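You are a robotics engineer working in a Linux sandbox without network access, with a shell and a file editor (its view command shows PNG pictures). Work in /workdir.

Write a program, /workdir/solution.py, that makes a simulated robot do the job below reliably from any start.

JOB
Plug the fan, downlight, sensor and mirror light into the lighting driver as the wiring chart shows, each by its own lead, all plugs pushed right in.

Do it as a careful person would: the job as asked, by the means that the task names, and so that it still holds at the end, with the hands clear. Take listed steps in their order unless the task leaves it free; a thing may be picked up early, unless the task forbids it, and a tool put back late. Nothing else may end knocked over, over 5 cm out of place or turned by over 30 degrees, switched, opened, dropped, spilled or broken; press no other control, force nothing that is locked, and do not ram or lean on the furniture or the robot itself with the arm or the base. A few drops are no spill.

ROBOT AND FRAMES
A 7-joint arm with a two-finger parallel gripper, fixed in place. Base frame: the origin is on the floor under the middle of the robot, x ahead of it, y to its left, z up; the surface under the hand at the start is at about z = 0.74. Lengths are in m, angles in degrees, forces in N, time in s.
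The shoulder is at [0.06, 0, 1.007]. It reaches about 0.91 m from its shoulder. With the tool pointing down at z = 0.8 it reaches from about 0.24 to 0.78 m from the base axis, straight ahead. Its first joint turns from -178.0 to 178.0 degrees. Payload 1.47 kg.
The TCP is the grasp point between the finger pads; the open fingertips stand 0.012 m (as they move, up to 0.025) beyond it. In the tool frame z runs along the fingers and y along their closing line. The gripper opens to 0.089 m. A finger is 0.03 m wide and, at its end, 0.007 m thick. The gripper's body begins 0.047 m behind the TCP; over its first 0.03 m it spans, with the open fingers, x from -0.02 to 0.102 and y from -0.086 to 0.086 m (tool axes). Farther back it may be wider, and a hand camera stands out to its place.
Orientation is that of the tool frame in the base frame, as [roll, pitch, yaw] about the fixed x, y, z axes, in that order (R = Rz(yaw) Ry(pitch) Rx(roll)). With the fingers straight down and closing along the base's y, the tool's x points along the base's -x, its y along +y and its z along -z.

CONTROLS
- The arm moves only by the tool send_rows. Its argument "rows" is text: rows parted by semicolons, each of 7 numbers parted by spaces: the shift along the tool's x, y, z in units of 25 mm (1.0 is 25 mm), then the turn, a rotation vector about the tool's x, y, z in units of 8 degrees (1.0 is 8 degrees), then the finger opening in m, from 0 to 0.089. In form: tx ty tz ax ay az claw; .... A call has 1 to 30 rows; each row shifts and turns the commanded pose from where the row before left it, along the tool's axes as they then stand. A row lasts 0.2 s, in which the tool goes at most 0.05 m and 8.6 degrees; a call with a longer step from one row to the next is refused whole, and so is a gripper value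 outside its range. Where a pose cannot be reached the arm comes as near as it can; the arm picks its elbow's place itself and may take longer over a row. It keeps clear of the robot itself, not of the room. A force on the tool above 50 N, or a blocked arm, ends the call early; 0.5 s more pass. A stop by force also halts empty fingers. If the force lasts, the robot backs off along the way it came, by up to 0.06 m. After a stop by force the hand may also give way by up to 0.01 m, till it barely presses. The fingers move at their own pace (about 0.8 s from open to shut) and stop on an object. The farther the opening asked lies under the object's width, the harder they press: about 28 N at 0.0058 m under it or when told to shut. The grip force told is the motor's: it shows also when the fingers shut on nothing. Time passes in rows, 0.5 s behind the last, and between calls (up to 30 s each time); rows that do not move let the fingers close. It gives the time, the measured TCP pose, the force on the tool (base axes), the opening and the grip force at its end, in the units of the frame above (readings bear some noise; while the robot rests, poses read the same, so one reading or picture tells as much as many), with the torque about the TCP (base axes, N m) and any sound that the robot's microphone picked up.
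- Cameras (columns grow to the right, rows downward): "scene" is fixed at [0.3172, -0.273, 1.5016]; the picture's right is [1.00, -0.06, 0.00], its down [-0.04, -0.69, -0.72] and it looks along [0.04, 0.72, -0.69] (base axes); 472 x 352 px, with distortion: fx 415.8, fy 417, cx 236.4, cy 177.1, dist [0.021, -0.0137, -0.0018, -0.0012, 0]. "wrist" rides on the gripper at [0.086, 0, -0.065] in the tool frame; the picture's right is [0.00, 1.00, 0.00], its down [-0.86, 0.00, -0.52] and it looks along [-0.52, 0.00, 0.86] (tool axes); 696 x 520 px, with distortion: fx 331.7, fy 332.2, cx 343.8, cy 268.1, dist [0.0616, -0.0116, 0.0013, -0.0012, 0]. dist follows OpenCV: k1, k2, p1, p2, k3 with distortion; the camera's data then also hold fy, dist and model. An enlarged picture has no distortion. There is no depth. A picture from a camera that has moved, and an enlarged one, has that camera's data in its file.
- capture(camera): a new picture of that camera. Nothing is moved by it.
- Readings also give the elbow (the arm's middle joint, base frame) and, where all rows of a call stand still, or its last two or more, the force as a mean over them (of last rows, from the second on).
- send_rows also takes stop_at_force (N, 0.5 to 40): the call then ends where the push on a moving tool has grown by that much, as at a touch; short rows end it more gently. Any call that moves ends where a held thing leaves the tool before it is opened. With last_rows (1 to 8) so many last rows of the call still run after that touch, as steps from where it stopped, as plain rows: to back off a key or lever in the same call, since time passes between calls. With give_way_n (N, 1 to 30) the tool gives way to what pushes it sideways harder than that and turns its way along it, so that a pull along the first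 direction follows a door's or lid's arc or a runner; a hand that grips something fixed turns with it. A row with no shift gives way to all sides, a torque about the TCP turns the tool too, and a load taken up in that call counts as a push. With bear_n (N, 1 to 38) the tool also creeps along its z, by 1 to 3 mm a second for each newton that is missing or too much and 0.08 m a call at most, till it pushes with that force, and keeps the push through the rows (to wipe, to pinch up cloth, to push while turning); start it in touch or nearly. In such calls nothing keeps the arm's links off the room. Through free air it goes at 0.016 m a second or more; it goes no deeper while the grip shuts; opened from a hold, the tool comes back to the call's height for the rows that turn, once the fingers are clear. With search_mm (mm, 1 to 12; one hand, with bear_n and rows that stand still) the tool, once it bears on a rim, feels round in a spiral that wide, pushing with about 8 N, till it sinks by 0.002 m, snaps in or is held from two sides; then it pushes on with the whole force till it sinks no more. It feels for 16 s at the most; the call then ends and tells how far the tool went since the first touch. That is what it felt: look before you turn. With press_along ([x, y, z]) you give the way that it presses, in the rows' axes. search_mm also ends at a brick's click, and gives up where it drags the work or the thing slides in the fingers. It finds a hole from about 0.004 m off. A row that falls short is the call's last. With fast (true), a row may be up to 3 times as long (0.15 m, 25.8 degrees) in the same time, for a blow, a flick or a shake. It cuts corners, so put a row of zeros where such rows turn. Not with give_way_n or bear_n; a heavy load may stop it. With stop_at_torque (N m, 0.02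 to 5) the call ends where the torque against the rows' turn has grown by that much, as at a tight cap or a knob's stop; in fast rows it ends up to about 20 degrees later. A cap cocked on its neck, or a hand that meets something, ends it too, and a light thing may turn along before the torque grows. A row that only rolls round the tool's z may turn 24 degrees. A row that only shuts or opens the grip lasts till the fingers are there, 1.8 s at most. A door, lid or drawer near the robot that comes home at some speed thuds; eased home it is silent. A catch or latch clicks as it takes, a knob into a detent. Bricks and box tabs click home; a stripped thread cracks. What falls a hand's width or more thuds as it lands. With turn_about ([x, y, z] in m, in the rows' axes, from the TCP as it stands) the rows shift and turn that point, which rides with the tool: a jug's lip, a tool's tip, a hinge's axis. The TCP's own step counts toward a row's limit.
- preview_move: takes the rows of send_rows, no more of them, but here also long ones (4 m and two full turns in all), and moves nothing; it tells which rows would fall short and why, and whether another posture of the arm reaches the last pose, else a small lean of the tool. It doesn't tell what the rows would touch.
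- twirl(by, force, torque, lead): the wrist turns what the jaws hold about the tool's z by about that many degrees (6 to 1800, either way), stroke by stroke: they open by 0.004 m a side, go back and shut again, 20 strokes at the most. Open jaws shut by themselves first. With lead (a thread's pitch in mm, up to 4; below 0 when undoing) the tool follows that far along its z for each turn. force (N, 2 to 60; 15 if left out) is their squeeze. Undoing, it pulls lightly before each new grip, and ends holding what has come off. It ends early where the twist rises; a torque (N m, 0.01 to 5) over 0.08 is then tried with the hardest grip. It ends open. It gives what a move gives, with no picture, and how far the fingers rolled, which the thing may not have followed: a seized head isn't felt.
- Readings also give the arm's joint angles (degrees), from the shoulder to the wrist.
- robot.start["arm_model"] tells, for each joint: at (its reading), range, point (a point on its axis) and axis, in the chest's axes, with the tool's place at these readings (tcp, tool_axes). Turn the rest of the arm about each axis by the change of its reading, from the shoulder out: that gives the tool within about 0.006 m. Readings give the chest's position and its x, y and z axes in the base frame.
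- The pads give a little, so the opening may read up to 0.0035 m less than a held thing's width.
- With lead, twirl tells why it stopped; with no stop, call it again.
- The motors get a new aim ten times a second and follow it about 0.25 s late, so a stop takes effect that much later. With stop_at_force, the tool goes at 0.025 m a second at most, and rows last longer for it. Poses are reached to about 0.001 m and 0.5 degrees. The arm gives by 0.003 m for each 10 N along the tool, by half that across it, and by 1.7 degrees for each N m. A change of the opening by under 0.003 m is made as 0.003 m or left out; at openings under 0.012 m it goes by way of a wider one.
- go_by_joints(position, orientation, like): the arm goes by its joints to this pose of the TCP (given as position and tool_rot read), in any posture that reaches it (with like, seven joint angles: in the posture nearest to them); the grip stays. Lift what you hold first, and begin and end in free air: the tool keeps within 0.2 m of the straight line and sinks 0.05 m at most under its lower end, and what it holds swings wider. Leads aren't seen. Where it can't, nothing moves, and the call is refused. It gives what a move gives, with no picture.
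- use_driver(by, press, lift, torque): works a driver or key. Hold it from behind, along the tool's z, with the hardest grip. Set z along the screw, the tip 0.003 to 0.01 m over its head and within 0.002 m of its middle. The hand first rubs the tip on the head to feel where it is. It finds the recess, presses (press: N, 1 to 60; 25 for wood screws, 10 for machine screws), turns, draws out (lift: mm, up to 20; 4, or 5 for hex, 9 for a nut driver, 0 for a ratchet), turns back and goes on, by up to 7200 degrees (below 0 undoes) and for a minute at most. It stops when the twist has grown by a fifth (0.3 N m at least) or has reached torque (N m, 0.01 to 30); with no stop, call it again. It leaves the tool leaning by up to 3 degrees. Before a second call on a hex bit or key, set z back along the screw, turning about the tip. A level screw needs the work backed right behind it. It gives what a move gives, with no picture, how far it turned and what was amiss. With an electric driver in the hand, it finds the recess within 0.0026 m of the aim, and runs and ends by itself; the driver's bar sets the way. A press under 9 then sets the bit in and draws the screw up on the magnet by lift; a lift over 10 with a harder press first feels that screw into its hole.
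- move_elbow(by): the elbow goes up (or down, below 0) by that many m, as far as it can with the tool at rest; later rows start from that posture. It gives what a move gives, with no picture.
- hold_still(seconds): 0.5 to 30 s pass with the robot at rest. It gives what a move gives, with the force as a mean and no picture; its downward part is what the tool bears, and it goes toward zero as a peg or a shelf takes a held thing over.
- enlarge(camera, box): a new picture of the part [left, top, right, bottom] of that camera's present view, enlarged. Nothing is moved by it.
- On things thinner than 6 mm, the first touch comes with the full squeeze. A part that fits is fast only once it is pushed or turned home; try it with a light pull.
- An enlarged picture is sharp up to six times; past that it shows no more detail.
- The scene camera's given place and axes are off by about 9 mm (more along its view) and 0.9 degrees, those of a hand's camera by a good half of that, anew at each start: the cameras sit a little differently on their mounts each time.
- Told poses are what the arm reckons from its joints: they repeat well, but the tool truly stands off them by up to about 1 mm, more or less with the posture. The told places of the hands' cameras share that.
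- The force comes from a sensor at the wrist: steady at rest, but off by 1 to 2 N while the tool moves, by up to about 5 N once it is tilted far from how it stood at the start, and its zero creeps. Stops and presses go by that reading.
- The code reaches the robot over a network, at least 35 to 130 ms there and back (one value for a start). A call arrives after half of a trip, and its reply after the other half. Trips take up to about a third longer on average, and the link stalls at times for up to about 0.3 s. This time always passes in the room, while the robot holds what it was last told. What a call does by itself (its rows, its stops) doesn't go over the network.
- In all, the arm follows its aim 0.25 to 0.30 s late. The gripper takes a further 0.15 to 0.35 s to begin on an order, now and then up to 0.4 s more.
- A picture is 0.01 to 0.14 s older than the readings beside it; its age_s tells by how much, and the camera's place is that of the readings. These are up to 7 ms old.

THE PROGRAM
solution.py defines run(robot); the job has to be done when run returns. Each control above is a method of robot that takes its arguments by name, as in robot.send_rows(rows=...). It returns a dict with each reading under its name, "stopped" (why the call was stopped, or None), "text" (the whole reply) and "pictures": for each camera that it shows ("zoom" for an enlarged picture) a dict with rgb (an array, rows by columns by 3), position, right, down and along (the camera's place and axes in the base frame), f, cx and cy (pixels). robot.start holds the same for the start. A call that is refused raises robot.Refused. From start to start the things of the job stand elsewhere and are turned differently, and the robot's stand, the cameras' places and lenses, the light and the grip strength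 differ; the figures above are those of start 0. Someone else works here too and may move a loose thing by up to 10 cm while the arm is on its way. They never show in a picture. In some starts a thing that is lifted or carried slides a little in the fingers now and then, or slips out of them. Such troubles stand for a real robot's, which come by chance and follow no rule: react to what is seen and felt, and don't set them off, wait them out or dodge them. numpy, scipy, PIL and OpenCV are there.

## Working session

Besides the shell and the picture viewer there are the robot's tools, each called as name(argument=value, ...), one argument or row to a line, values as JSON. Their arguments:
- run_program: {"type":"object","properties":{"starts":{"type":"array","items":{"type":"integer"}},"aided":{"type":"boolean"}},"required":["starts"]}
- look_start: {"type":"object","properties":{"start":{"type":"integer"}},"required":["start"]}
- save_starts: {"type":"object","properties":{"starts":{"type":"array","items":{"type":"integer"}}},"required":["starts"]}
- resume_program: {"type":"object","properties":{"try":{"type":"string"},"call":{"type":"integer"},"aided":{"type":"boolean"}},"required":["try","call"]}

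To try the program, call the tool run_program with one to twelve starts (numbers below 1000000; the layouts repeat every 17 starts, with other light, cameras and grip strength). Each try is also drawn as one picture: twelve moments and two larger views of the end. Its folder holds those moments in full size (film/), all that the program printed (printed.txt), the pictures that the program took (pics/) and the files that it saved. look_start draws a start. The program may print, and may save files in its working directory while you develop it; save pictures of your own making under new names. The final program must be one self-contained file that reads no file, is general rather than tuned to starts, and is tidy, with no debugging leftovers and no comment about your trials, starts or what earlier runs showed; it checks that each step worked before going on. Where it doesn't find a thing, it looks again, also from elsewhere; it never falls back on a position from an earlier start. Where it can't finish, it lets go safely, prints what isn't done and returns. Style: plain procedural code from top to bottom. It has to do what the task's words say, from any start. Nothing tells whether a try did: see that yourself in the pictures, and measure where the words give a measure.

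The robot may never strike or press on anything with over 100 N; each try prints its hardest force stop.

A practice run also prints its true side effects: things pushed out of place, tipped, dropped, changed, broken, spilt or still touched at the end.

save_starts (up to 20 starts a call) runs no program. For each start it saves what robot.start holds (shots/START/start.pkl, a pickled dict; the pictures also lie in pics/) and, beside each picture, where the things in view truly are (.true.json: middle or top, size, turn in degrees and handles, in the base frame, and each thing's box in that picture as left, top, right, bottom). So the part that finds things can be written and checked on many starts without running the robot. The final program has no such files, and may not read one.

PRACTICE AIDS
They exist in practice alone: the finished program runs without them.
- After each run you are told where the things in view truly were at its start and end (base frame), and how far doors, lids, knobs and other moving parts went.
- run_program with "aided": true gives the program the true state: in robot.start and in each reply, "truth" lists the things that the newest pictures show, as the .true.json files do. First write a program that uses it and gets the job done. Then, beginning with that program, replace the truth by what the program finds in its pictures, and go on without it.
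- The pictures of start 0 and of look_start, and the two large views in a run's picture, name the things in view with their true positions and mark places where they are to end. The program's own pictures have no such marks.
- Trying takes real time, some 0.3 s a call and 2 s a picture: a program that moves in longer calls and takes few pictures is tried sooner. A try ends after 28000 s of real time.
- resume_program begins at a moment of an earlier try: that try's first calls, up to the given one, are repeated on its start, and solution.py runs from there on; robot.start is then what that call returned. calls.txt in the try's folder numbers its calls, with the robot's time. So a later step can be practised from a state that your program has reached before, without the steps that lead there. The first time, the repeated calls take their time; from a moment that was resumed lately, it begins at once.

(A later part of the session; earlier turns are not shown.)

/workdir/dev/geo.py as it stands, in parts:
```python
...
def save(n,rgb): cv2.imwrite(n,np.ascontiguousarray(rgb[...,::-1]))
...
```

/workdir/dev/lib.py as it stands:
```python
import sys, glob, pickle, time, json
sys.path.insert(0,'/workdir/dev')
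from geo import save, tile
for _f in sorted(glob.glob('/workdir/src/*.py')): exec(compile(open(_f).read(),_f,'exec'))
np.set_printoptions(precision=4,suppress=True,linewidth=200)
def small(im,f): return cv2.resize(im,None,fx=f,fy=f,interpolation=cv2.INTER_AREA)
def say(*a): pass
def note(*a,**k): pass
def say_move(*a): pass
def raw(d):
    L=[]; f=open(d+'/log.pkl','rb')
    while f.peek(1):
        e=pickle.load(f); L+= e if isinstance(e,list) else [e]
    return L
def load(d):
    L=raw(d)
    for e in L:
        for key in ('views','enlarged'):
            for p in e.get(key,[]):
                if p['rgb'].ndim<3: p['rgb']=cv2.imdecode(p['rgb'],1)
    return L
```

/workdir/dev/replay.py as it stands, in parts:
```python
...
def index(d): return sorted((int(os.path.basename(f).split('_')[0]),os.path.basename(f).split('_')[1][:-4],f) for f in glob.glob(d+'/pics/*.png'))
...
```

run_program(
  starts=[714,715,716,717,718,719,720,721,722,723,724,725],
  aided=false,
)

```text
start 714: the program ran to its end; ended at 908 s after 531 calls; force stops 0; side effects: none; picture: runs/045_start714/film.png
truly, at the start (base frame, m): blue lead middle [0.559, 0.226, 0.743]; blue plug middle [0.434, 0.294, 0.747], turned 177.0 degrees; blue plug middle [0.454, 0.333, 0.747], turned 139.0 degrees; yellow lead middle [0.211, 0.477, 0.743]; yellow plug middle [0.24, 0.332, 0.747], turned 179.0 degrees; yellow plug middle [0.282, 0.347, 0.747], turned 30.0 degrees; red lead middle [0.235, 0.563, 0.744]; red plug middle [0.328, 0.456, 0.747], turned -19.0 degrees; red plug middle [0.362, 0.483, 0.747], turned 146.0 degrees; green lead middle [0.507, 0.123, 0.743]; green plug middle [0.382, 0.202, 0.747], turned -71.0 degrees; green plug middle [0.411, 0.235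, 0.747], turned -122.0 degrees
truly, at the end (base frame, m): blue lead middle [0.197, 0.471, 0.754]; blue plug middle [0.275, 0.587, 0.776], turned 61.0 degrees; blue plug middle [0.354, 0.508, 0.776], turned 38.0 degrees; yellow lead middle [0.363, 0.308, 0.752]; yellow plug middle [0.53, 0.332, 0.775], turned -127.0 degrees; yellow plug middle [0.386, 0.476, 0.776], turned -138.0 degrees; red lead middle [0.219, 0.484, 0.755]; red plug middle [0.419, 0.443, 0.776], turned -116.0 degrees; red plug middle [0.173, 0.689, 0.776], turned -109.0 degrees; green lead middle [0.45, 0.227, 0.754]; green plug middle [0.451, 0.411, 0.775], turned 54.0 degrees; green plug middle [0.632, 0.23, 0.776], turned 23.0 degrees
All eight plugs are in, as the chart shows.

start 715: the program ran to its end; ended at 924 s after 559 calls; force stops 0; side effects: none; picture: runs/045_start715/film.png
truly, at the start (base frame, m): blue lead middle [0.485, 0.33, 0.743]; blue plug middle [0.347, 0.382, 0.747], turned 15.0 degrees; blue plug middle [0.369, 0.42, 0.747], turned -8.0 degrees; yellow lead middle [0.023, 0.495, 0.74]; yellow plug middle [0.157, 0.434, 0.747], turned -85.0 degrees; yellow plug middle [0.169, 0.476, 0.747], turned -112.0 degrees; red lead middle [0.205, 0.636, 0.743]; red plug middle [0.261, 0.512, 0.747], turned 28.0 degrees; red plug middle [0.303, 0.522, 0.747], turned 120.0 degrees; green lead middle [0.433, 0.27, 0.743]; green plug middle [0.289, 0.302, 0.747], turned -51.0 degrees; green plug middle [0.305, 0.343, 0.747], turned -102.0 degrees
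truly, at the end (base frame, m): blue lead middle [0.208, 0.455, 0.758]; blue plug middle [0.353, 0.508, 0.776], turned -132.0 degrees; blue plug middle [0.275, 0.587, 0.776], turned -102.0 degrees; yellow lead middle [0.361, 0.309, 0.756]; yellow plug middle [0.53, 0.332, 0.776], turned 43.0 degrees; yellow plug middle [0.386, 0.476, 0.776], turned -147.0 degrees; red lead middle [0.222, 0.485, 0.755]; red plug middle [0.419, 0.443, 0.776], turned -118.0 degrees; red plug middle [0.173, 0.689, 0.776], turned -105.0 degrees; green lead middle [0.49, 0.244, 0.773]; green plug middle [0.452, 0.41, 0.776], turned 72.0 degrees; green plug middle [0.632, 0.23, 0.776], turned -152.0 degrees
All eight plugs are in, as the chart shows.

start 716: the program ran to its end; ended at 1018 s after 611 calls; force stops 0; side effects: none; picture: runs/045_start716/film.png
truly, at the start (base frame, m): blue lead middle [0.475, 0.29, 0.743]; blue plug middle [0.349, 0.351, 0.747], turned -31.0 degrees; blue plug middle [0.364, 0.392, 0.747], turned 142.0 degrees; yellow lead middle [-0.082, 0.573, 0.743]; yellow plug middle [0.05, 0.509, 0.747], turned -110.0 degrees; yellow plug middle [0.064, 0.551, 0.747], turned -112.0 degrees; red lead middle [0.147, 0.549, 0.743]; red plug middle [0.248, 0.442, 0.747], turned 57.0 degrees; red plug middle [0.275, 0.476, 0.747], turned 90.0 degrees; green lead middle [0.298, 0.356, 0.743]; green plug middle [0.152, 0.378, 0.747], turned -47.0 degrees; green plug middle [0.165, 0.42, 0.747], turned -96.0 degrees
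truly, at the end (base frame, m): blue lead middle [0.093, 0.504, 0.754]; blue plug middle [0.169, 0.622, 0.775], turned 14.0 degrees; blue plug middle [0.248, 0.544, 0.775], turned 53.0 degrees; yellow lead middle [0.25, 0.349, 0.754]; yellow plug middle [0.424, 0.368, 0.776], turned -144.0 degrees; yellow plug middle [0.279, 0.511, 0.775], turned -125.0 degrees; red lead middle [0.11, 0.524, 0.754]; red plug middle [0.313, 0.479, 0.776], turned -120.0 degrees; red plug middle [0.067, 0.725, 0.776], turned -159.0 degrees; green lead middle [0.405, 0.289, 0.764]; green plug middle [0.345, 0.446, 0.776], turned 37.0 degrees; green plug middle [0.526, 0.265, 0.776], turned 58.0 degrees
All eight plugs are in, as the chart shows.

start 717: the program ran to its end; ended at 1066 s after 616 calls; force stops 0; side effects: none; picture: runs/045_start717/film.png
truly, at the start (base frame, m): blue lead middle [0.519, 0.256, 0.743]; blue plug middle [0.41, 0.327, 0.747], turned -115.0 degrees; blue plug middle [0.42, 0.37, 0.747], turned 90.0 degrees; yellow lead middle [0.202, 0.402, 0.743]; yellow plug middle [0.29, 0.281, 0.747], turned -165.0 degrees; yellow plug middle [0.318, 0.315, 0.747], turned -118.0 degrees; red lead middle [0.211, 0.473, 0.743]; red plug middle [0.31, 0.376, 0.747], turned -46.0 degrees; red plug middle [0.347, 0.4, 0.747], turned 141.0 degrees; green lead middle [0.446, 0.078, 0.743]; green plug middle [0.354, 0.193, 0.747], turned -90.0 degrees; green plug middle [0.392, 0.215, 0.747], turned -141.0 degrees
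truly, at the end (base frame, m): blue lead middle [0.187, 0.426, 0.756]; blue plug middle [0.275, 0.516, 0.776], turned 68.0 degrees; blue plug middle [0.354, 0.438, 0.776], turned 48.0 degrees; yellow lead middle [0.356, 0.244, 0.755]; yellow plug middle [0.53, 0.262, 0.776], turned 35.0 degrees; yellow plug middle [0.386, 0.405, 0.776], turned -76.0 degrees; red lead middle [0.249, 0.449, 0.761]; red plug middle [0.419, 0.373, 0.776], turned -129.0 degrees; red plug middle [0.173, 0.618, 0.775], turned 178.0 degrees; green lead middle [0.45, 0.157, 0.755]; green plug middle [0.451, 0.34, 0.775], turned 44.0 degrees; green plug middle [0.632, 0.159, 0.776], turned 28.0 degrees
All eight plugs are in, as the chart shows.

start 718: the program ran to its end; ended at 1061 s after 613 calls; force stops 0; side effects: none; picture: runs/045_start718/film.png
truly, at the start (base frame, m): blue lead middle [0.603, 0.293, 0.744]; blue plug middle [0.496, 0.387, 0.747], turned 133.0 degrees; blue plug middle [0.525, 0.419, 0.747], turned 152.0 degrees; yellow lead middle [0.181, 0.583, 0.744]; yellow plug middle [0.22, 0.441, 0.747], turned 75.0 degrees; yellow plug middle [0.258, 0.459, 0.747], turned -65.0 degrees; red lead middle [0.174, 0.55, 0.744]; red plug middle [0.302, 0.48, 0.747], turned 160.0 degrees; red plug middle [0.32, 0.52, 0.747], turned -15.0 degrees; green lead middle [0.564, 0.25, 0.743]; green plug middle [0.437, 0.325, 0.747], turned -71.0 degrees; green plug middle [0.465, 0.359, 0.747], turned -122.0 degrees
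truly, at the end (base frame, m): blue lead middle [0.214, 0.517, 0.756]; blue plug middle [0.275, 0.658, 0.776], turned 77.0 degrees; blue plug middle [0.354, 0.579, 0.776], turned 58.0 degrees; yellow lead middle [0.364, 0.428, 0.755]; yellow plug middle [0.53, 0.403, 0.776], turned -161.0 degrees; yellow plug middle [0.386, 0.546, 0.776], turned -81.0 degrees; red lead middle [0.222, 0.553, 0.758]; red plug middle [0.419, 0.514, 0.776], turned 39.0 degrees; red plug middle [0.173, 0.76, 0.776], turned -169.0 degrees; green lead middle [0.451, 0.297, 0.754]; green plug middle [0.451, 0.481, 0.775], turned 32.0 degrees; green plug middle [0.632, 0.3, 0.775], turned 47.0 degrees
All eight plugs are in, as the chart shows.

start 719: the program ran to its end; ended at 848 s after 527 calls; force stops 0; side effects: none; picture: runs/045_start719/film.png
truly, at the start (base frame, m): blue lead middle [0.48, -0.071, 0.743]; blue plug middle [0.411, 0.051, 0.747], turned 166.0 degrees; blue plug middle [0.447, 0.075, 0.747], turned 108.0 degrees; yellow lead middle [0.304, 0.372, 0.743]; yellow plug middle [0.338, 0.229, 0.747], turned -158.0 degrees; yellow plug middle [0.379, 0.245, 0.747], turned 68.0 degrees; red lead middle [0.468, 0.292, 0.743]; red plug middle [0.456, 0.151, 0.747], turned 60.0 degrees; red plug middle [0.499, 0.146, 0.747], turned 90.0 degrees; green lead middle [0.378, -0.012, 0.743]; green plug middle [0.338, 0.13, 0.747], turned -113.0 degrees; green plug middle [0.382, 0.136, 0.747], turned -164.0 degrees; wiring chart middle [0.811, -0.014, 0.873], turned -81.0 degrees
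truly, at the end (base frame, m): blue lead middle [0.371, 0.241, 0.754]; blue plug middle [0.51, 0.27, 0.776], turned 22.0 degrees; blue plug middle [0.51, 0.159, 0.776], turned 6.0 degrees; yellow lead middle [0.373, 0.01, 0.754]; yellow plug middle [0.51, -0.09, 0.776], turned -176.0 degrees; yellow plug middle [0.51, 0.113, 0.776], turned -161.0 degrees; red lead middle [0.398, 0.237, 0.755]; red plug middle [0.51, 0.067, 0.776], turned -161.0 degrees; red plug middle [0.51, 0.415, 0.776], turned -158.0 degrees; green lead middle [0.38, -0.108, 0.754]; green plug middle [0.51, 0.021, 0.776], turned -2.0 degrees; green plug middle [0.51, -0.235, 0.776], turned -2.0 degrees
The arm keeps its posture: it found no way there; nothing moved
All eight plugs are in, as the chart shows.

start 720: the program ran to its end; ended at 862 s after 531 calls; force stops 0; side effects: none; picture: runs/045_start720/film.png
truly, at the start (base frame, m): blue lead middle [0.508, 0.306, 0.743]; blue plug middle [0.391, 0.395, 0.747], turned -2.0 degrees; blue plug middle [0.423, 0.426, 0.747], turned -25.0 degrees; yellow lead middle [0.204, 0.512, 0.743]; yellow plug middle [0.283, 0.388, 0.747], turned -130.0 degrees; yellow plug middle [0.316, 0.416, 0.747], turned 63.0 degrees; red lead middle [0.252, 0.665, 0.743]; red plug middle [0.309, 0.544, 0.747], turned 24.0 degrees; red plug middle [0.352, 0.553, 0.747], turned 122.0 degrees; green lead middle [0.509, 0.141, 0.743]; green plug middle [0.41, 0.25, 0.747], turned -87.0 degrees; green plug middle [0.447, 0.275, 0.747], turned -137.0 degrees
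truly, at the end (base frame, m): blue lead middle [0.243, 0.49, 0.754]; blue plug middle [0.311, 0.622, 0.776], turned 44.0 degrees; blue plug middle [0.389, 0.543, 0.775], turned 39.0 degrees; yellow lead middle [0.398, 0.343, 0.753]; yellow plug middle [0.565, 0.367, 0.776], turned 42.0 degrees; yellow plug middle [0.422, 0.511, 0.776], turned -129.0 degrees; red lead middle [0.258, 0.52, 0.755]; red plug middle [0.454, 0.479, 0.775], turned -132.0 degrees; red plug middle [0.208, 0.725, 0.776], turned -100.0 degrees; green lead middle [0.485, 0.263, 0.755]; green plug middle [0.487, 0.446, 0.776], turned 36.0 degrees; green plug middle [0.668, 0.265, 0.776], turned 10.0 degrees
All eight plugs are in, as the chart shows.

start 721: the program ran to its end; ended at 912 s after 563 calls; force stops 0; side effects: none; picture: runs/045_start721/film.png
truly, at the start (base frame, m): blue lead middle [0.428, 0.327, 0.743]; blue plug middle [0.342, 0.446, 0.747], turned 13.0 degrees; blue plug middle [0.381, 0.467, 0.747], turned 95.0 degrees; yellow lead middle [0.133, 0.482, 0.743]; yellow plug middle [0.242, 0.383, 0.747], turned -141.0 degrees; yellow plug middle [0.267, 0.42, 0.747], turned -132.0 degrees; red lead middle [0.199, 0.616, 0.743]; red plug middle [0.298, 0.507, 0.747], turned 47.0 degrees; red plug middle [0.326, 0.541, 0.747], turned 84.0 degrees; green lead middle [0.453, 0.182, 0.743]; green plug middle [0.355, 0.294, 0.747], turned 169.0 degrees; green plug middle [0.39, 0.314, 0.747], turned -76.0 degrees
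truly, at the end (base frame, m): blue lead middle [0.219, 0.513, 0.754]; blue plug middle [0.276, 0.657, 0.776], turned 73.0 degrees; blue plug middle [0.354, 0.579, 0.776], turned 55.0 degrees; yellow lead middle [0.362, 0.378, 0.753]; yellow plug middle [0.53, 0.403, 0.776], turned -130.0 degrees; yellow plug middle [0.387, 0.546, 0.776], turned -128.0 degrees; red lead middle [0.217, 0.558, 0.755]; red plug middle [0.419, 0.514, 0.776], turned -118.0 degrees; red plug middle [0.173, 0.76, 0.776], turned -92.0 degrees; green lead middle [0.451, 0.297, 0.755]; green plug middle [0.452, 0.481, 0.776], turned 49.0 degrees; green plug middle [0.633, 0.3, 0.776], turned 27.0 degrees
All eight plugs are in, as the chart shows.

start 722: the program ran to its end; ended at 937 s after 553 calls; force stops 0; side effects: none; picture: runs/045_start722/film.png
truly, at the start (base frame, m): blue lead middle [0.577, 0.145, 0.743]; blue plug middle [0.479, 0.253, 0.747], turned -30.0 degrees; blue plug middle [0.512, 0.279, 0.747], turned 116.0 degrees; yellow lead middle [0.166, 0.446, 0.745]; yellow plug middle [0.243, 0.314, 0.747], turned 95.0 degrees; yellow plug middle [0.259, 0.344, 0.747], turned -64.0 degrees; red lead middle [0.223, 0.437, 0.743]; red plug middle [0.343, 0.356, 0.747], turned 154.0 degrees; red plug middle [0.364, 0.392, 0.747], turned 126.0 degrees; green lead middle [0.546, 0.122, 0.744]; green plug middle [0.416, 0.185, 0.747], turned -49.0 degrees; green plug middle [0.436, 0.222, 0.747], turned -78.0 degrees
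truly, at the end (base frame, m): blue lead middle [0.275, 0.518, 0.753]; blue plug middle [0.311, 0.551, 0.776], turned 51.0 degrees; blue plug middle [0.389, 0.473, 0.776], turned 49.0 degrees; yellow lead middle [0.397, 0.273, 0.753]; yellow plug middle [0.565, 0.297, 0.776], turned -150.0 degrees; yellow plug middle [0.422, 0.44, 0.776], turned -111.0 degrees; red lead middle [0.252, 0.452, 0.755]; red plug middle [0.454, 0.408, 0.776], turned -136.0 degrees; red plug middle [0.208, 0.654, 0.776], turned -134.0 degrees; green lead middle [0.486, 0.192, 0.755]; green plug middle [0.487, 0.375, 0.776], turned 85.0 degrees; green plug middle [0.668, 0.194, 0.776], turned 33.0 degrees
All eight plugs are in, as the chart shows.

start 723: the program ran to its end; ended at 1178 s after 757 calls; force stops 0; side effects: none; picture: runs/045_start723/film.png
truly, at the start (base frame, m): blue lead middle [0.482, 0.348, 0.743]; blue plug middle [0.35, 0.415, 0.747], turned -12.0 degrees; blue plug middle [0.375, 0.45, 0.747], turned 4.0 degrees; yellow lead middle [0.16, 0.544, 0.743]; yellow plug middle [0.194, 0.402, 0.747], turned -52.0 degrees; yellow plug middle [0.235, 0.417, 0.747], turned 129.0 degrees; red lead middle [0.092, 0.628, 0.744]; red plug middle [0.23, 0.571, 0.747], turned -10.0 degrees; red plug middle [0.238, 0.621, 0.747], turned -5.0 degrees; green lead middle [0.412, 0.289, 0.743]; green plug middle [0.271, 0.332, 0.747], turned -56.0 degrees; green plug middle [0.29, 0.371, 0.747], turned -106.0 degrees
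truly, at the end (base frame, m): blue lead middle [0.174, 0.486, 0.754]; blue plug middle [0.24, 0.622, 0.776], turned -20.0 degrees; blue plug middle [0.318, 0.544, 0.776], turned 63.0 degrees; yellow lead middle [0.335, 0.371, 0.759]; yellow plug middle [0.494, 0.368, 0.776], turned -132.0 degrees; yellow plug middle [0.351, 0.511, 0.776], turned -155.0 degrees; red lead middle [0.182, 0.521, 0.754]; red plug middle [0.383, 0.479, 0.776], turned -110.0 degrees; red plug middle [0.137, 0.724, 0.775], turned -136.0 degrees; green lead middle [0.415, 0.262, 0.756]; green plug middle [0.416, 0.446, 0.776], turned 59.0 degrees; green plug middle [0.597, 0.265, 0.776], turned 40.0 degrees
All eight plugs are in, as the chart shows.

start 724: the program ran to its end; ended at 890 s after 536 calls; force stops 0; side effects: none; picture: runs/045_start724/film.png
truly, at the start (base frame, m): blue lead middle [0.525, 0.252, 0.743]; blue plug middle [0.405, 0.314, 0.747], turned -121.0 degrees; blue plug middle [0.417, 0.356, 0.747], turned 139.0 degrees; yellow lead middle [0.019, 0.475, 0.743]; yellow plug middle [0.125, 0.373, 0.747], turned -117.0 degrees; yellow plug middle [0.151, 0.409, 0.747], turned 76.0 degrees; red lead middle [0.184, 0.544, 0.743]; red plug middle [0.249, 0.412, 0.747], turned 32.0 degrees; red plug middle [0.285, 0.437, 0.747], turned 68.0 degrees; green lead middle [0.334, 0.194, 0.743]; green plug middle [0.278, 0.33, 0.747], turned -90.0 degrees; green plug middle [0.321, 0.34, 0.747], turned -157.0 degrees
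truly, at the end (base frame, m): blue lead middle [0.16, 0.438, 0.754]; blue plug middle [0.24, 0.551, 0.776], turned 87.0 degrees; blue plug middle [0.318, 0.473, 0.776], turned 42.0 degrees; yellow lead middle [0.328, 0.271, 0.753]; yellow plug middle [0.495, 0.297, 0.776], turned -133.0 degrees; yellow plug middle [0.351, 0.44, 0.776], turned -72.0 degrees; red lead middle [0.182, 0.451, 0.755]; red plug middle [0.383, 0.408, 0.776], turned -136.0 degrees; red plug middle [0.137, 0.654, 0.776], turned -117.0 degrees; green lead middle [0.413, 0.194, 0.754]; green plug middle [0.416, 0.375, 0.776], turned 15.0 degrees; green plug middle [0.597, 0.194, 0.775], turned 50.0 degrees
All eight plugs are in, as the chart shows.

start 725: the program ran to its end; ended at 982 s after 552 calls; force stops 0; side effects: none; picture: runs/045_start725/film.png
truly, at the start (base frame, m): blue lead middle [0.509, 0.194, 0.744]; blue plug middle [0.408, 0.315, 0.747], turned 114.0 degrees; blue plug middle [0.46, 0.32, 0.747], turned -3.0 degrees; yellow lead middle [0.063, 0.399, 0.742]; yellow plug middle [0.191, 0.322, 0.747], turned -131.0 degrees; yellow plug middle [0.201, 0.355, 0.747], turned -113.0 degrees; red lead middle [0.201, 0.41, 0.743]; red plug middle [0.341, 0.366, 0.747], turned 30.0 degrees; red plug middle [0.348, 0.41, 0.747], turned 171.0 degrees; green lead middle [0.514, 0.132, 0.743]; green plug middle [0.368, 0.149, 0.747], turned 121.0 degrees; green plug middle [0.378, 0.19, 0.747], turned -34.0 degrees
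truly, at the end (base frame, m): blue lead middle [0.25, 0.365, 0.757]; blue plug middle [0.275, 0.516, 0.776], turned 22.0 degrees; blue plug middle [0.354, 0.437, 0.776], turned 136.0 degrees; yellow lead middle [0.364, 0.236, 0.753]; yellow plug middle [0.53, 0.262, 0.776], turned -97.0 degrees; yellow plug middle [0.386, 0.405, 0.776], turned -141.0 degrees; red lead middle [0.217, 0.416, 0.754]; red plug middle [0.419, 0.373, 0.776], turned -135.0 degrees; red plug middle [0.173, 0.618, 0.776], turned -124.0 degrees; green lead middle [0.45, 0.156, 0.754]; green plug middle [0.451, 0.34, 0.775], turned 42.0 degrees; green plug middle [0.633, 0.159, 0.775], turned 23.0 degrees
All eight plugs are in, as the chart shows.
```

View /workdir/runs/045_start723/film.png

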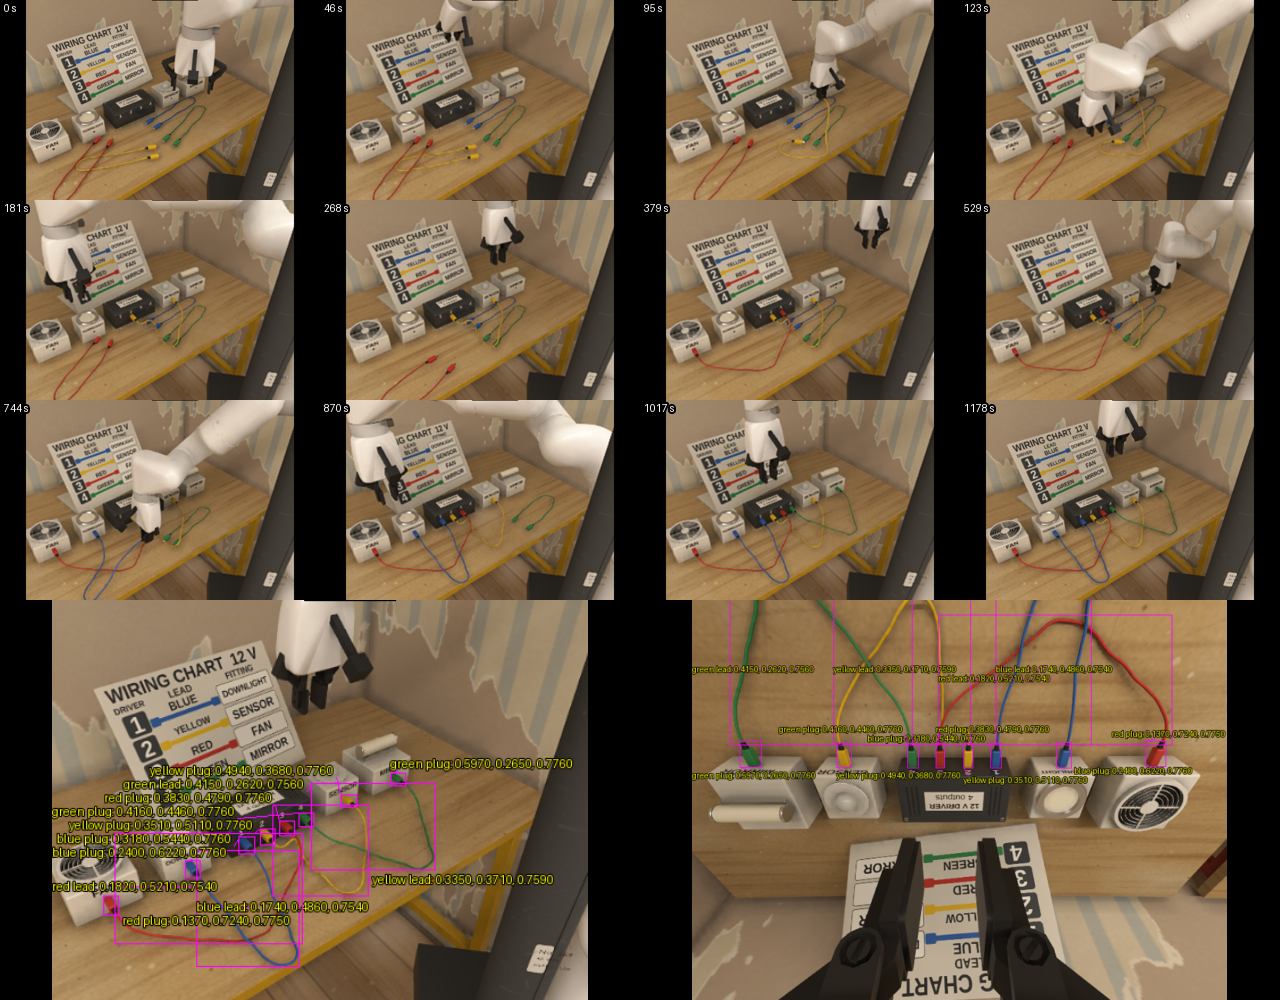

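```bash
cd /workdir && ls runs/045_start723 && sed -n 1,12p runs/045_start723/calls.txt | cut -c1-220 && cat dev/odd.sh && cat dev/t_seat6.py
```

```text
calls.txt
film
film.png
pics
printed.txt
solution.py
1 10.1 s send_rows
2 10.2 s capture
3 17.8 s send_rows
4 17.9 s capture
5 21.0 s send_rows
6 21.2 s capture
7 23.0 s send_rows
8 23.1 s capture
9 26.0 s send_rows
10 26.2 s capture
11 28.4 s send_rows
12 28.5 s capture
#!/bin/bash
cd /workdir
for d in runs/$1_*; do echo $d $(tail -1 $d/log.txt) held $(grep held $d/log.txt | awk '{printf "%s ", $2*1000}') $(grep -o 'thud\|pop' $d/log.txt | tr '\n' ' '); grep -h 'MOVE\|grip False\|not picked\|search\|shift\|no hold\|no way\|nothing\|doubted\|press in\|None None\|Error' $d/log.txt | sed 's/  */ /g; s/, / /g; s/: the force on the tool changed.*/FORCE/' | cut -c1-150; done
exec(open('/workdir/dev/replay.py').read())
import sys
from multiprocessing import Pool
def one(d):
    job,out=seat_checks(d); lines=[]
    for n,colour,s,vs,zs in out:
        Z=[as_view(pic(f),job['frame'],job['mount']) for f in zs]
        al=align_on_label(s,Z)
        p=fit_plug(job,Z,colour,seat(s),np.zeros(3))
        off=(p['at']-seat(s))*1000
        lines.append(f"{n:4d} {NAMES[colour]:6s} y={s['at'][1]*1000:5.0f} al={int(al)} fit={p['fit']:.2f} gap={-off[0]:5.2f} dy={off[1]:5.2f} dz={off[2]:5.2f} ang={np.round(p['angles'],1)}")
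    return d,lines
if __name__=='__main__':
    with Pool(6) as P:
        for d,lines in P.map(one,sorted(glob.glob('/workdir/runs/'+sys.argv[1]+'*'))):
            print(d); print('\n'.join(lines))
```

```bash
cd /workdir && python3 dev/t_seat6.py 045_start > view/seat045.txt 2>&1; python3 - <<'EOF'
import re
cur=None; out={}
for l in open('/workdir/view/seat045.txt'):
    if l.startswith('/workdir'): cur=l.strip().split('/')[-1]; out[cur]=[]
    elif 'gap=' in l:
        m=re.search(r'(\w+)\s+y=\s*(-?\d+) al=(\d) fit=([\d.]+) gap=\s*(-?[\d.]+)',l); out[cur].append((m[1],int(m[2]),int(m[3]),float(m[4]),float(m[5])))
    else: print(l.rstrip())
for k,v in out.items():
    last={}
    for c,y,al,fit,g in v: last[(c,y)]=(al,fit,g)
    print(k,len(v),'max first gap',max(x[4] for x in v) if v else None,'final gaps',[x[2] for x in last.values()],'unsure',[x for x in v if not x[2] or x[3]<=0.6])
EOF
cut -d' ' -f4- runs/045_start*/calls.txt | sed 's/[0-9.]\+/N/g' | sort | uniq -c | sort -rn | head -20
```

```text
045_start714 8 max first gap 0.04 final gaps [-0.1, 0.04, -0.17, -0.27, -0.1, -0.19, -0.23, -0.15] unsure []
045_start715 8 max first gap 0.04 final gaps [-0.12, 0.04, -0.47, -0.48, -0.19, -0.4, -0.31, -0.21] unsure []
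045_start716 8 max first gap 0.5 final gaps [0.06, 0.19, -0.1, -0.03, 0.5, 0.04, -0.04, -0.06] unsure []
045_start717 8 max first gap 0.11 final gaps [0.05, 0.11, -0.17, -0.22, -0.02, -0.1, -0.14, -0.03] unsure []
045_start718 8 max first gap -0.01 final gaps [-0.01, -0.02, -0.22, -0.38, -0.14, -0.49, -0.31, -0.11] unsure []
045_start719 8 max first gap -0.03 final gaps [-0.07, -0.03, -0.4, -0.44, -0.2, -0.49, -0.29, -0.09] unsure []
045_start720 8 max first gap 0.07 final gaps [-0.27, 0.07, -0.35, -0.2, -0.03, -0.32, -0.34, -0.25] unsure []
045_start721 8 max first gap 0.08 final gaps [-0.23, 0.08, -0.34, -0.49, -0.16, -0.56, -0.22, -0.26] unsure []
045_start722 8 max first gap 0.02 final gaps [-0.13, 0.02, -0.35, -0.37, -0.13, -0.28, -0.19, -0.24] unsure []
045_start723 16 max first gap 1.58 final gaps [-0.0, 0.0, -0.28, -0.25, -0.07, -0.3, -0.32, 0.15] unsure []
045_start724 8 max first gap 0.12 final gaps [-0.0, 0.12, -0.33, -0.24, -0.06, -0.29, -0.22, -0.34] unsure []
045_start725 8 max first gap 0.13 final gaps [0.13, 0.12, -0.16, -0.14, -0.07, -0.17, -0.18, -0.24] unsure []
   4256 send_rows
   1608 capture
    750 enlarge
    223 preview_move
    111 go_by_joints
```

```bash
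cd /workdir && ls runs/045_start714/film && python3 - <<'EOF'
from PIL import Image, ImageDraw
import glob
ims=[]
for d in sorted(glob.glob('runs/045_start*')):
    f=sorted(glob.glob(d+'/film/*'))
    im=Image.open(d+'/film.png').convert('RGB').crop((986,400,1254,600))
    cand=[x for x in f if 'wrist' not in x]
    im=Image.open(cand[-1]).convert('RGB')
    im=im.resize((472,352)); ImageDraw.Draw(im).text((4,4),d[-3:],fill=(255,255,0)); ims.append(im)
W=Image.new('RGB',(472*3,352*4))
for k,im in enumerate(ims): W.paste(im,(472*(k%3),352*(k//3)))
W.save('view/ends045.png')
EOF
```

```text
00_0s.png
01_45s.png
02_73s.png
03_119s.png
04_168s.png
05_212s.png
06_300s.png
07_378s.png
08_526s.png
09_728s.png
10_813s.png
11_908s.png
```

View /workdir/view/ends045.png

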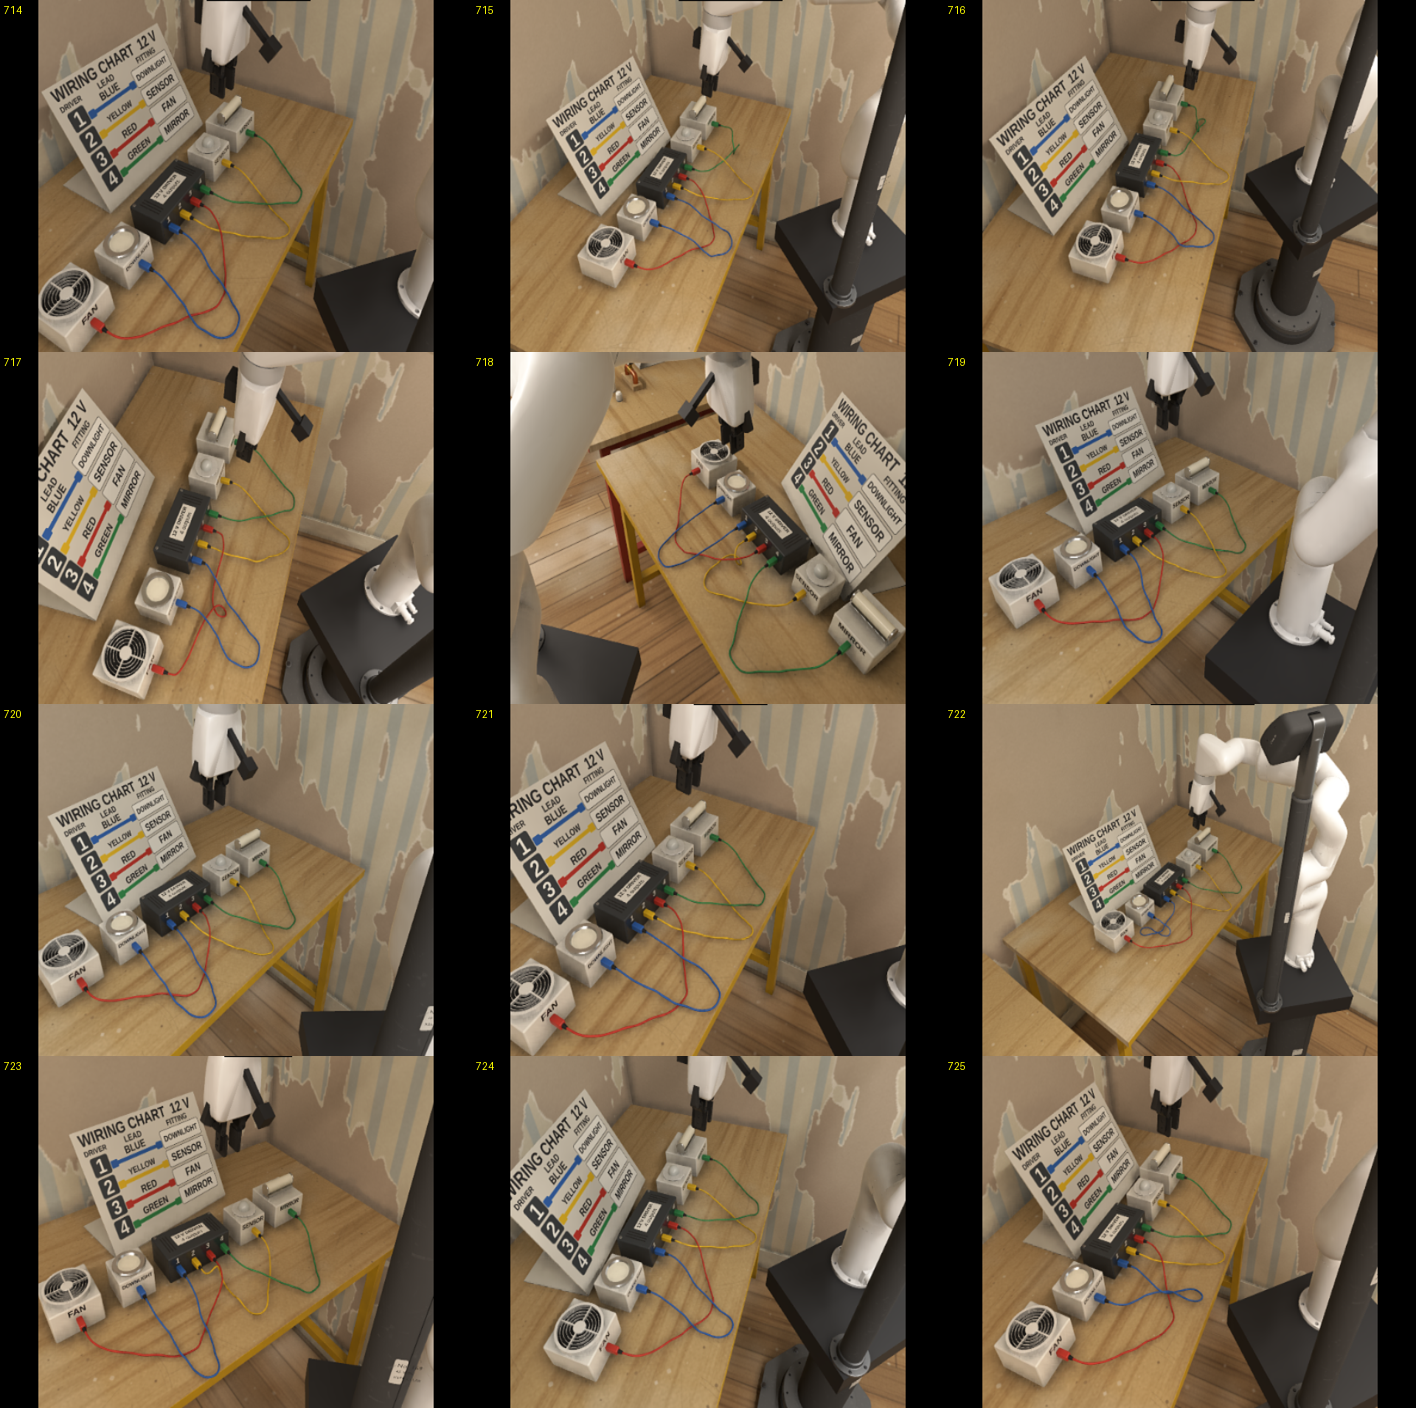

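```bash
cd /workdir && cat dev/replay.py | head -60; grep -A17 045_start723 view/seat045.txt; cat runs/045_start723/printed.txt; ls runs/045_start723/pics | head -8; cat runs/045_start723/pics/$(ls runs/045_start723/pics | grep json | sed -n 5p)
```

```text
exec(open('/workdir/dev/lib.py').read())
import os
def index(d): return sorted((int(os.path.basename(f).split('_')[0]),os.path.basename(f).split('_')[1][:-4],f) for f in glob.glob(d+'/pics/*.png'))
def pic(f):
    j=json.load(open(f[:-4]+'.json')); j['rgb']=cv2.imread(f)[...,::-1].copy(); return j
def surveyed(d):
    I=index(d); W=[f for n,c,f in I if c=='wrist'][1:]
    job={'mount':np.zeros(6),'sockets':[]}
    for k,f in enumerate(W):
        p=pic(f); fr=driver_frame(p)
        if fr is not None: break
    view=as_view(p,fr,job['mount']); tint,inside=sample(view,chroma(view['rgb']),grid([-0.04,0.25,0],[0,-0.005,0],[-0.005,0,0],100,30))
    job['frame'],job['table_colour']=fr,np.median(tint[inside],0)
    P=[pic(f) for f in W[k+1:k+10]]
    for wp in (False,True): job['error']=calibrate(job,gather_holes(job,P,wp))
    S=job['sockets']; job['wiring']={BLUE:[S[2],S[1]],YELLOW:[S[3],S[6]],RED:[S[4],S[0]],GREEN:[S[5],S[7]]}
    return job,I
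def seat_checks(d):
    """(call, colour, socket, views, enlarged) of each close look at a seat"""
    job,I=surveyed(d); out=[]
    Z=[k for k,(n,c,f) in enumerate(I) if c=='zoom']
    for a in range(0,len(Z),3):
        ks=Z[a:a+3]
        js=[json.load(open(I[k][2][:-4]+'.json')) for k in ks]
        vs=[as_view({**j,'rgb':np.zeros((2,2,3))},job['frame'],job['mount']) for j in js]
        size=cv2.imread(I[ks[0]][2]).shape[:2][::-1] if a==0 else size
        for colour,ss in job['wiring'].items():
            for s in ss:
                if sum(np.abs(project(v,s["at"]+[-0.008,0,0.008])-np.array(size)/2).max()<25 for v in vs)>=2: out.append((I[ks[0]][0],colour,s,[I[k-1][2] for k in ks],[I[k][2] for k in ks]))
    return job,out
/workdir/runs/045_start723
 643 green  y= -326 al=1 fit=0.90 gap= 0.05 dy= 1.56 dz= 0.82 ang=[0.6 0.8 1.9]
 652 yellow y= -180 al=1 fit=0.91 gap= 0.05 dy=-0.25 dz= 0.14 ang=[-0.3  0.5  1. ]
 661 green  y=  -69 al=1 fit=0.88 gap=-0.27 dy=-0.90 dz= 0.58 ang=[-0.3  1.2 -0.1]
 670 red    y=  -23 al=1 fit=0.90 gap= 1.58 dy=-0.29 dz= 2.32 ang=[-0.8 -3.  -0.2]
 692 yellow y=   23 al=1 fit=0.91 gap=-0.03 dy=-0.73 dz= 1.52 ang=[-0.8  0.5 -0.4]
 701 blue   y=   69 al=1 fit=0.88 gap=-0.30 dy=-0.82 dz= 1.35 ang=[ 0.1  0.7 -0.3]
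 710 blue   y=  180 al=1 fit=0.90 gap=-0.29 dy=-0.03 dz= 0.71 ang=[0.1 0.6 2.7]
 719 red    y=  325 al=1 fit=0.77 gap= 0.18 dy= 0.15 dz=-0.69 ang=[1.2 1.6 0.4]
 736 green  y= -326 al=1 fit=0.91 gap=-0.00 dy= 0.08 dz= 0.13 ang=[0.2 0.5 1.4]
 745 yellow y= -180 al=1 fit=0.91 gap= 0.00 dy=-0.39 dz= 0.75 ang=[-0.2  0.6  1. ]
 754 green  y=  -69 al=1 fit=0.88 gap=-0.28 dy=-0.92 dz= 0.80 ang=[-0.2  1.1  0.1]
 764 red    y=  -23 al=1 fit=0.88 gap=-0.25 dy=-0.32 dz= 0.98 ang=[-0.6  0.7 -0.2]
 773 yellow y=   23 al=1 fit=0.91 gap=-0.07 dy=-0.81 dz= 1.82 ang=[-0.8  0.7 -1.4]
 782 blue   y=   69 al=1 fit=0.88 gap=-0.30 dy=-0.33 dz= 1.11 ang=[0.2 0.5 0.5]
 791 blue   y=  180 al=1 fit=0.91 gap=-0.32 dy= 0.24 dz= 0.65 ang=[0.1 0.3 2.7]
 800 red    y=  325 al=1 fit=0.77 gap= 0.15 dy= 0.23 dz=-0.50 ang=[1.2 1.5 0. ]
/workdir/runs/045_start724
All eight plugs are in, as the chart shows.
000_scene.json
000_scene.png
000_wrist.json
000_wrist.png
003_wrist.json
003_wrist.png
006_wrist.json
006_wrist.png
{"position": [0.0676, 0.5875, 0.8907], "right": [-0.8175, 0.5759, 0.0042], "down": [0.321, 0.4495, 0.8336], "along": [0.4782, 0.6829, -0.5524], "f": 331.7, "cx": 343.8, "cy": 268.1, "fy": 332.2, "dist": [0.0616, -0.0116, 0.0013, -0.0012, 0], "model": "radial", "age_s": 0.089}
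```

```bash
cd /workdir && cat > dev/t_picks.py <<'EOF'
exec(open('/workdir/dev/replay.py').read())
import sys
for d in sorted(glob.glob('/workdir/runs/'+sys.argv[1]+'*')):
    I=index(d); seq=''; started=False
    for k,(n,c,f) in enumerate(I):
        if c!='wrist': continue
        j=json.load(open(f[:-4]+'.json')); z=j['position'][2]-0.74
        zoom=k+1<len(I) and I[k+1][1]=='zoom'
        started|=zoom
        if started: seq+='c' if zoom else 'P' if z<0.25 else 'm'
    seq=seq.replace('ccc','C').replace('mmmm',' ')
    print(d[-3:],seq.count('P'),seq)
EOF
python3 dev/t_picks.py 045_start; md5sum solution.py runs/045_start714/solution.py
```

```text
714 8 CP CP C CP CP C CP CP C CP CP CCCCCCCCm
715 8 CP CP CP CP C CP CP CC CC CP CP CCCCCCCCm
716 8 C CP CP C C C C CP CP CP CP C CP CP CCCCCCCCm
717 8 CP CP C C C CP CP C CP CP C CP CP CCCCCCCCm
718 8 CP CP C CP CP C C CP CP C CP CP CCCCCCCCm
719 8 CP CP CP CP C CP CP C CP CP CCCCCCCCm
720 8 CP CP C CP CP C CP CP C CP CP CCCCCCCCm
721 8 CP CP C CP CP C CP CP C CP CP CCCCCCCCm
722 8 CP CP C CP CP C C CP CP C CP CP CCCCCCCCm
723 10 CP CP C CP CP CCCP C C C CP CP C CP CP CCCCPCCCC CCCCCCCCm
724 8 CP CP C CP CP C CP CP C CP CP CCCCCCCCm
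725 8 CP CP C CP CP C CCP CP C CP CP CCCCCCCCm
6678e1db8d039f61459f0a033b564739  solution.py
6678e1db8d039f61459f0a033b564739  runs/045_start714/solution.py
```

```bash
cd /workdir && python3 - <<'EOF'
exec(open('/workdir/dev/replay.py').read())
from PIL import Image, ImageDraw
d='/workdir/runs/045_start723'; I=index(d); started=False; items=[]
for k,(n,c,f) in enumerate(I):
    if c!='wrist': continue
    j=json.load(open(f[:-4]+'.json')); z=j['position'][2]-0.74
    zoom=k+1<len(I) and I[k+1][1]=='zoom'; started|=zoom
    if started: items.append((n,'c' if zoom else 'P' if z<0.25 else 'm',f))
Ps=[k for k,x in enumerate(items) if x[1]=='P']
k=Ps[4]; print([(x[0],x[1]) for x in items[k-14:k+30]])
sel=[items[k-11],items[k-1],items[k]]+[x for x in items[k+1:] if x[1]=='m'][:12][1::4]
sel=sel[:6]
W=Image.new('RGB',(696*2,520*3))
for q,(n,c,f) in enumerate(sel):
    im=Image.open(f).convert('RGB'); ImageDraw.Draw(im).text((4,4),f'{n} {c}',fill=(255,255,0)); W.paste(im,(696*(q%2),520*(q//2)))
W.resize((1044,1170)).save('view/p723.png')
L=open(d+'/calls.txt').read().splitlines()
t=[i for i,l in enumerate(L)]
print('\n'.join(L[items[k][0]-50:items[k][0]+5]))
EOF
```

```text
[(226, 'P'), (243, 'm'), (246, 'm'), (248, 'm'), (250, 'm'), (252, 'c'), (255, 'c'), (258, 'c'), (262, 'c'), (265, 'c'), (268, 'c'), (282, 'c'), (285, 'c'), (288, 'c'), (295, 'P'), (310, 'm'), (312, 'm'), (314, 'm'), (316, 'm'), (318, 'c'), (321, 'c'), (324, 'c'), (345, 'm'), (348, 'm'), (350, 'm'), (352, 'm'), (354, 'c'), (357, 'c'), (360, 'c'), (384, 'm'), (386, 'm'), (388, 'm'), (390, 'm'), (393, 'c'), (396, 'c'), (399, 'c'), (430, 'm'), (432, 'm'), (434, 'm'), (436, 'm'), (439, 'c'), (442, 'c'), (445, 'c'), (450, 'P')]
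246 408.8 s send_rows
247 408.9 s capture
248 409.0 s enlarge
249 410.9 s send_rows
250 411.1 s capture
251 411.2 s enlarge
252 412.8 s send_rows
253 412.9 s capture
254 413.0 s enlarge
255 414.8 s preview_move
256 421.4 s send_rows
257 423.4 s send_rows
258 424.5 s send_rows
259 424.6 s capture
260 425.8 s send_rows
261 428.4 s send_rows
262 429.9 s send_rows
263 432.2 s send_rows
264 433.1 s send_rows
265 435.3 s send_rows
266 436.6 s send_rows
267 439.3 s send_rows
268 440.3 s send_rows
269 441.6 s send_rows
270 442.7 s send_rows
271 448.5 s go_by_joints
272 449.8 s send_rows
273 449.9 s capture
274 451.9 s send_rows
275 452.1 s capture
276 454.5 s send_rows
277 454.7 s capture
278 456.4 s send_rows
279 456.5 s capture
280 462.9 s send_rows
281 463.0 s capture
282 463.2 s enlarge
283 465.2 s send_rows
284 465.3 s capture
285 465.5 s enlarge
286 467.1 s send_rows
287 467.2 s capture
288 467.4 s enlarge
289 468.6 s preview_move
290 468.6 s preview_move
291 468.8 s preview_move
292 468.9 s preview_move
293 476.4 s send_rows
294 477.9 s send_rows
295 478.9 s send_rows
296 480.0 s send_rows
297 482.9 s send_rows
298 484.4 s send_rows
299 485.6 s send_rows
300 488.3 s send_rows
```

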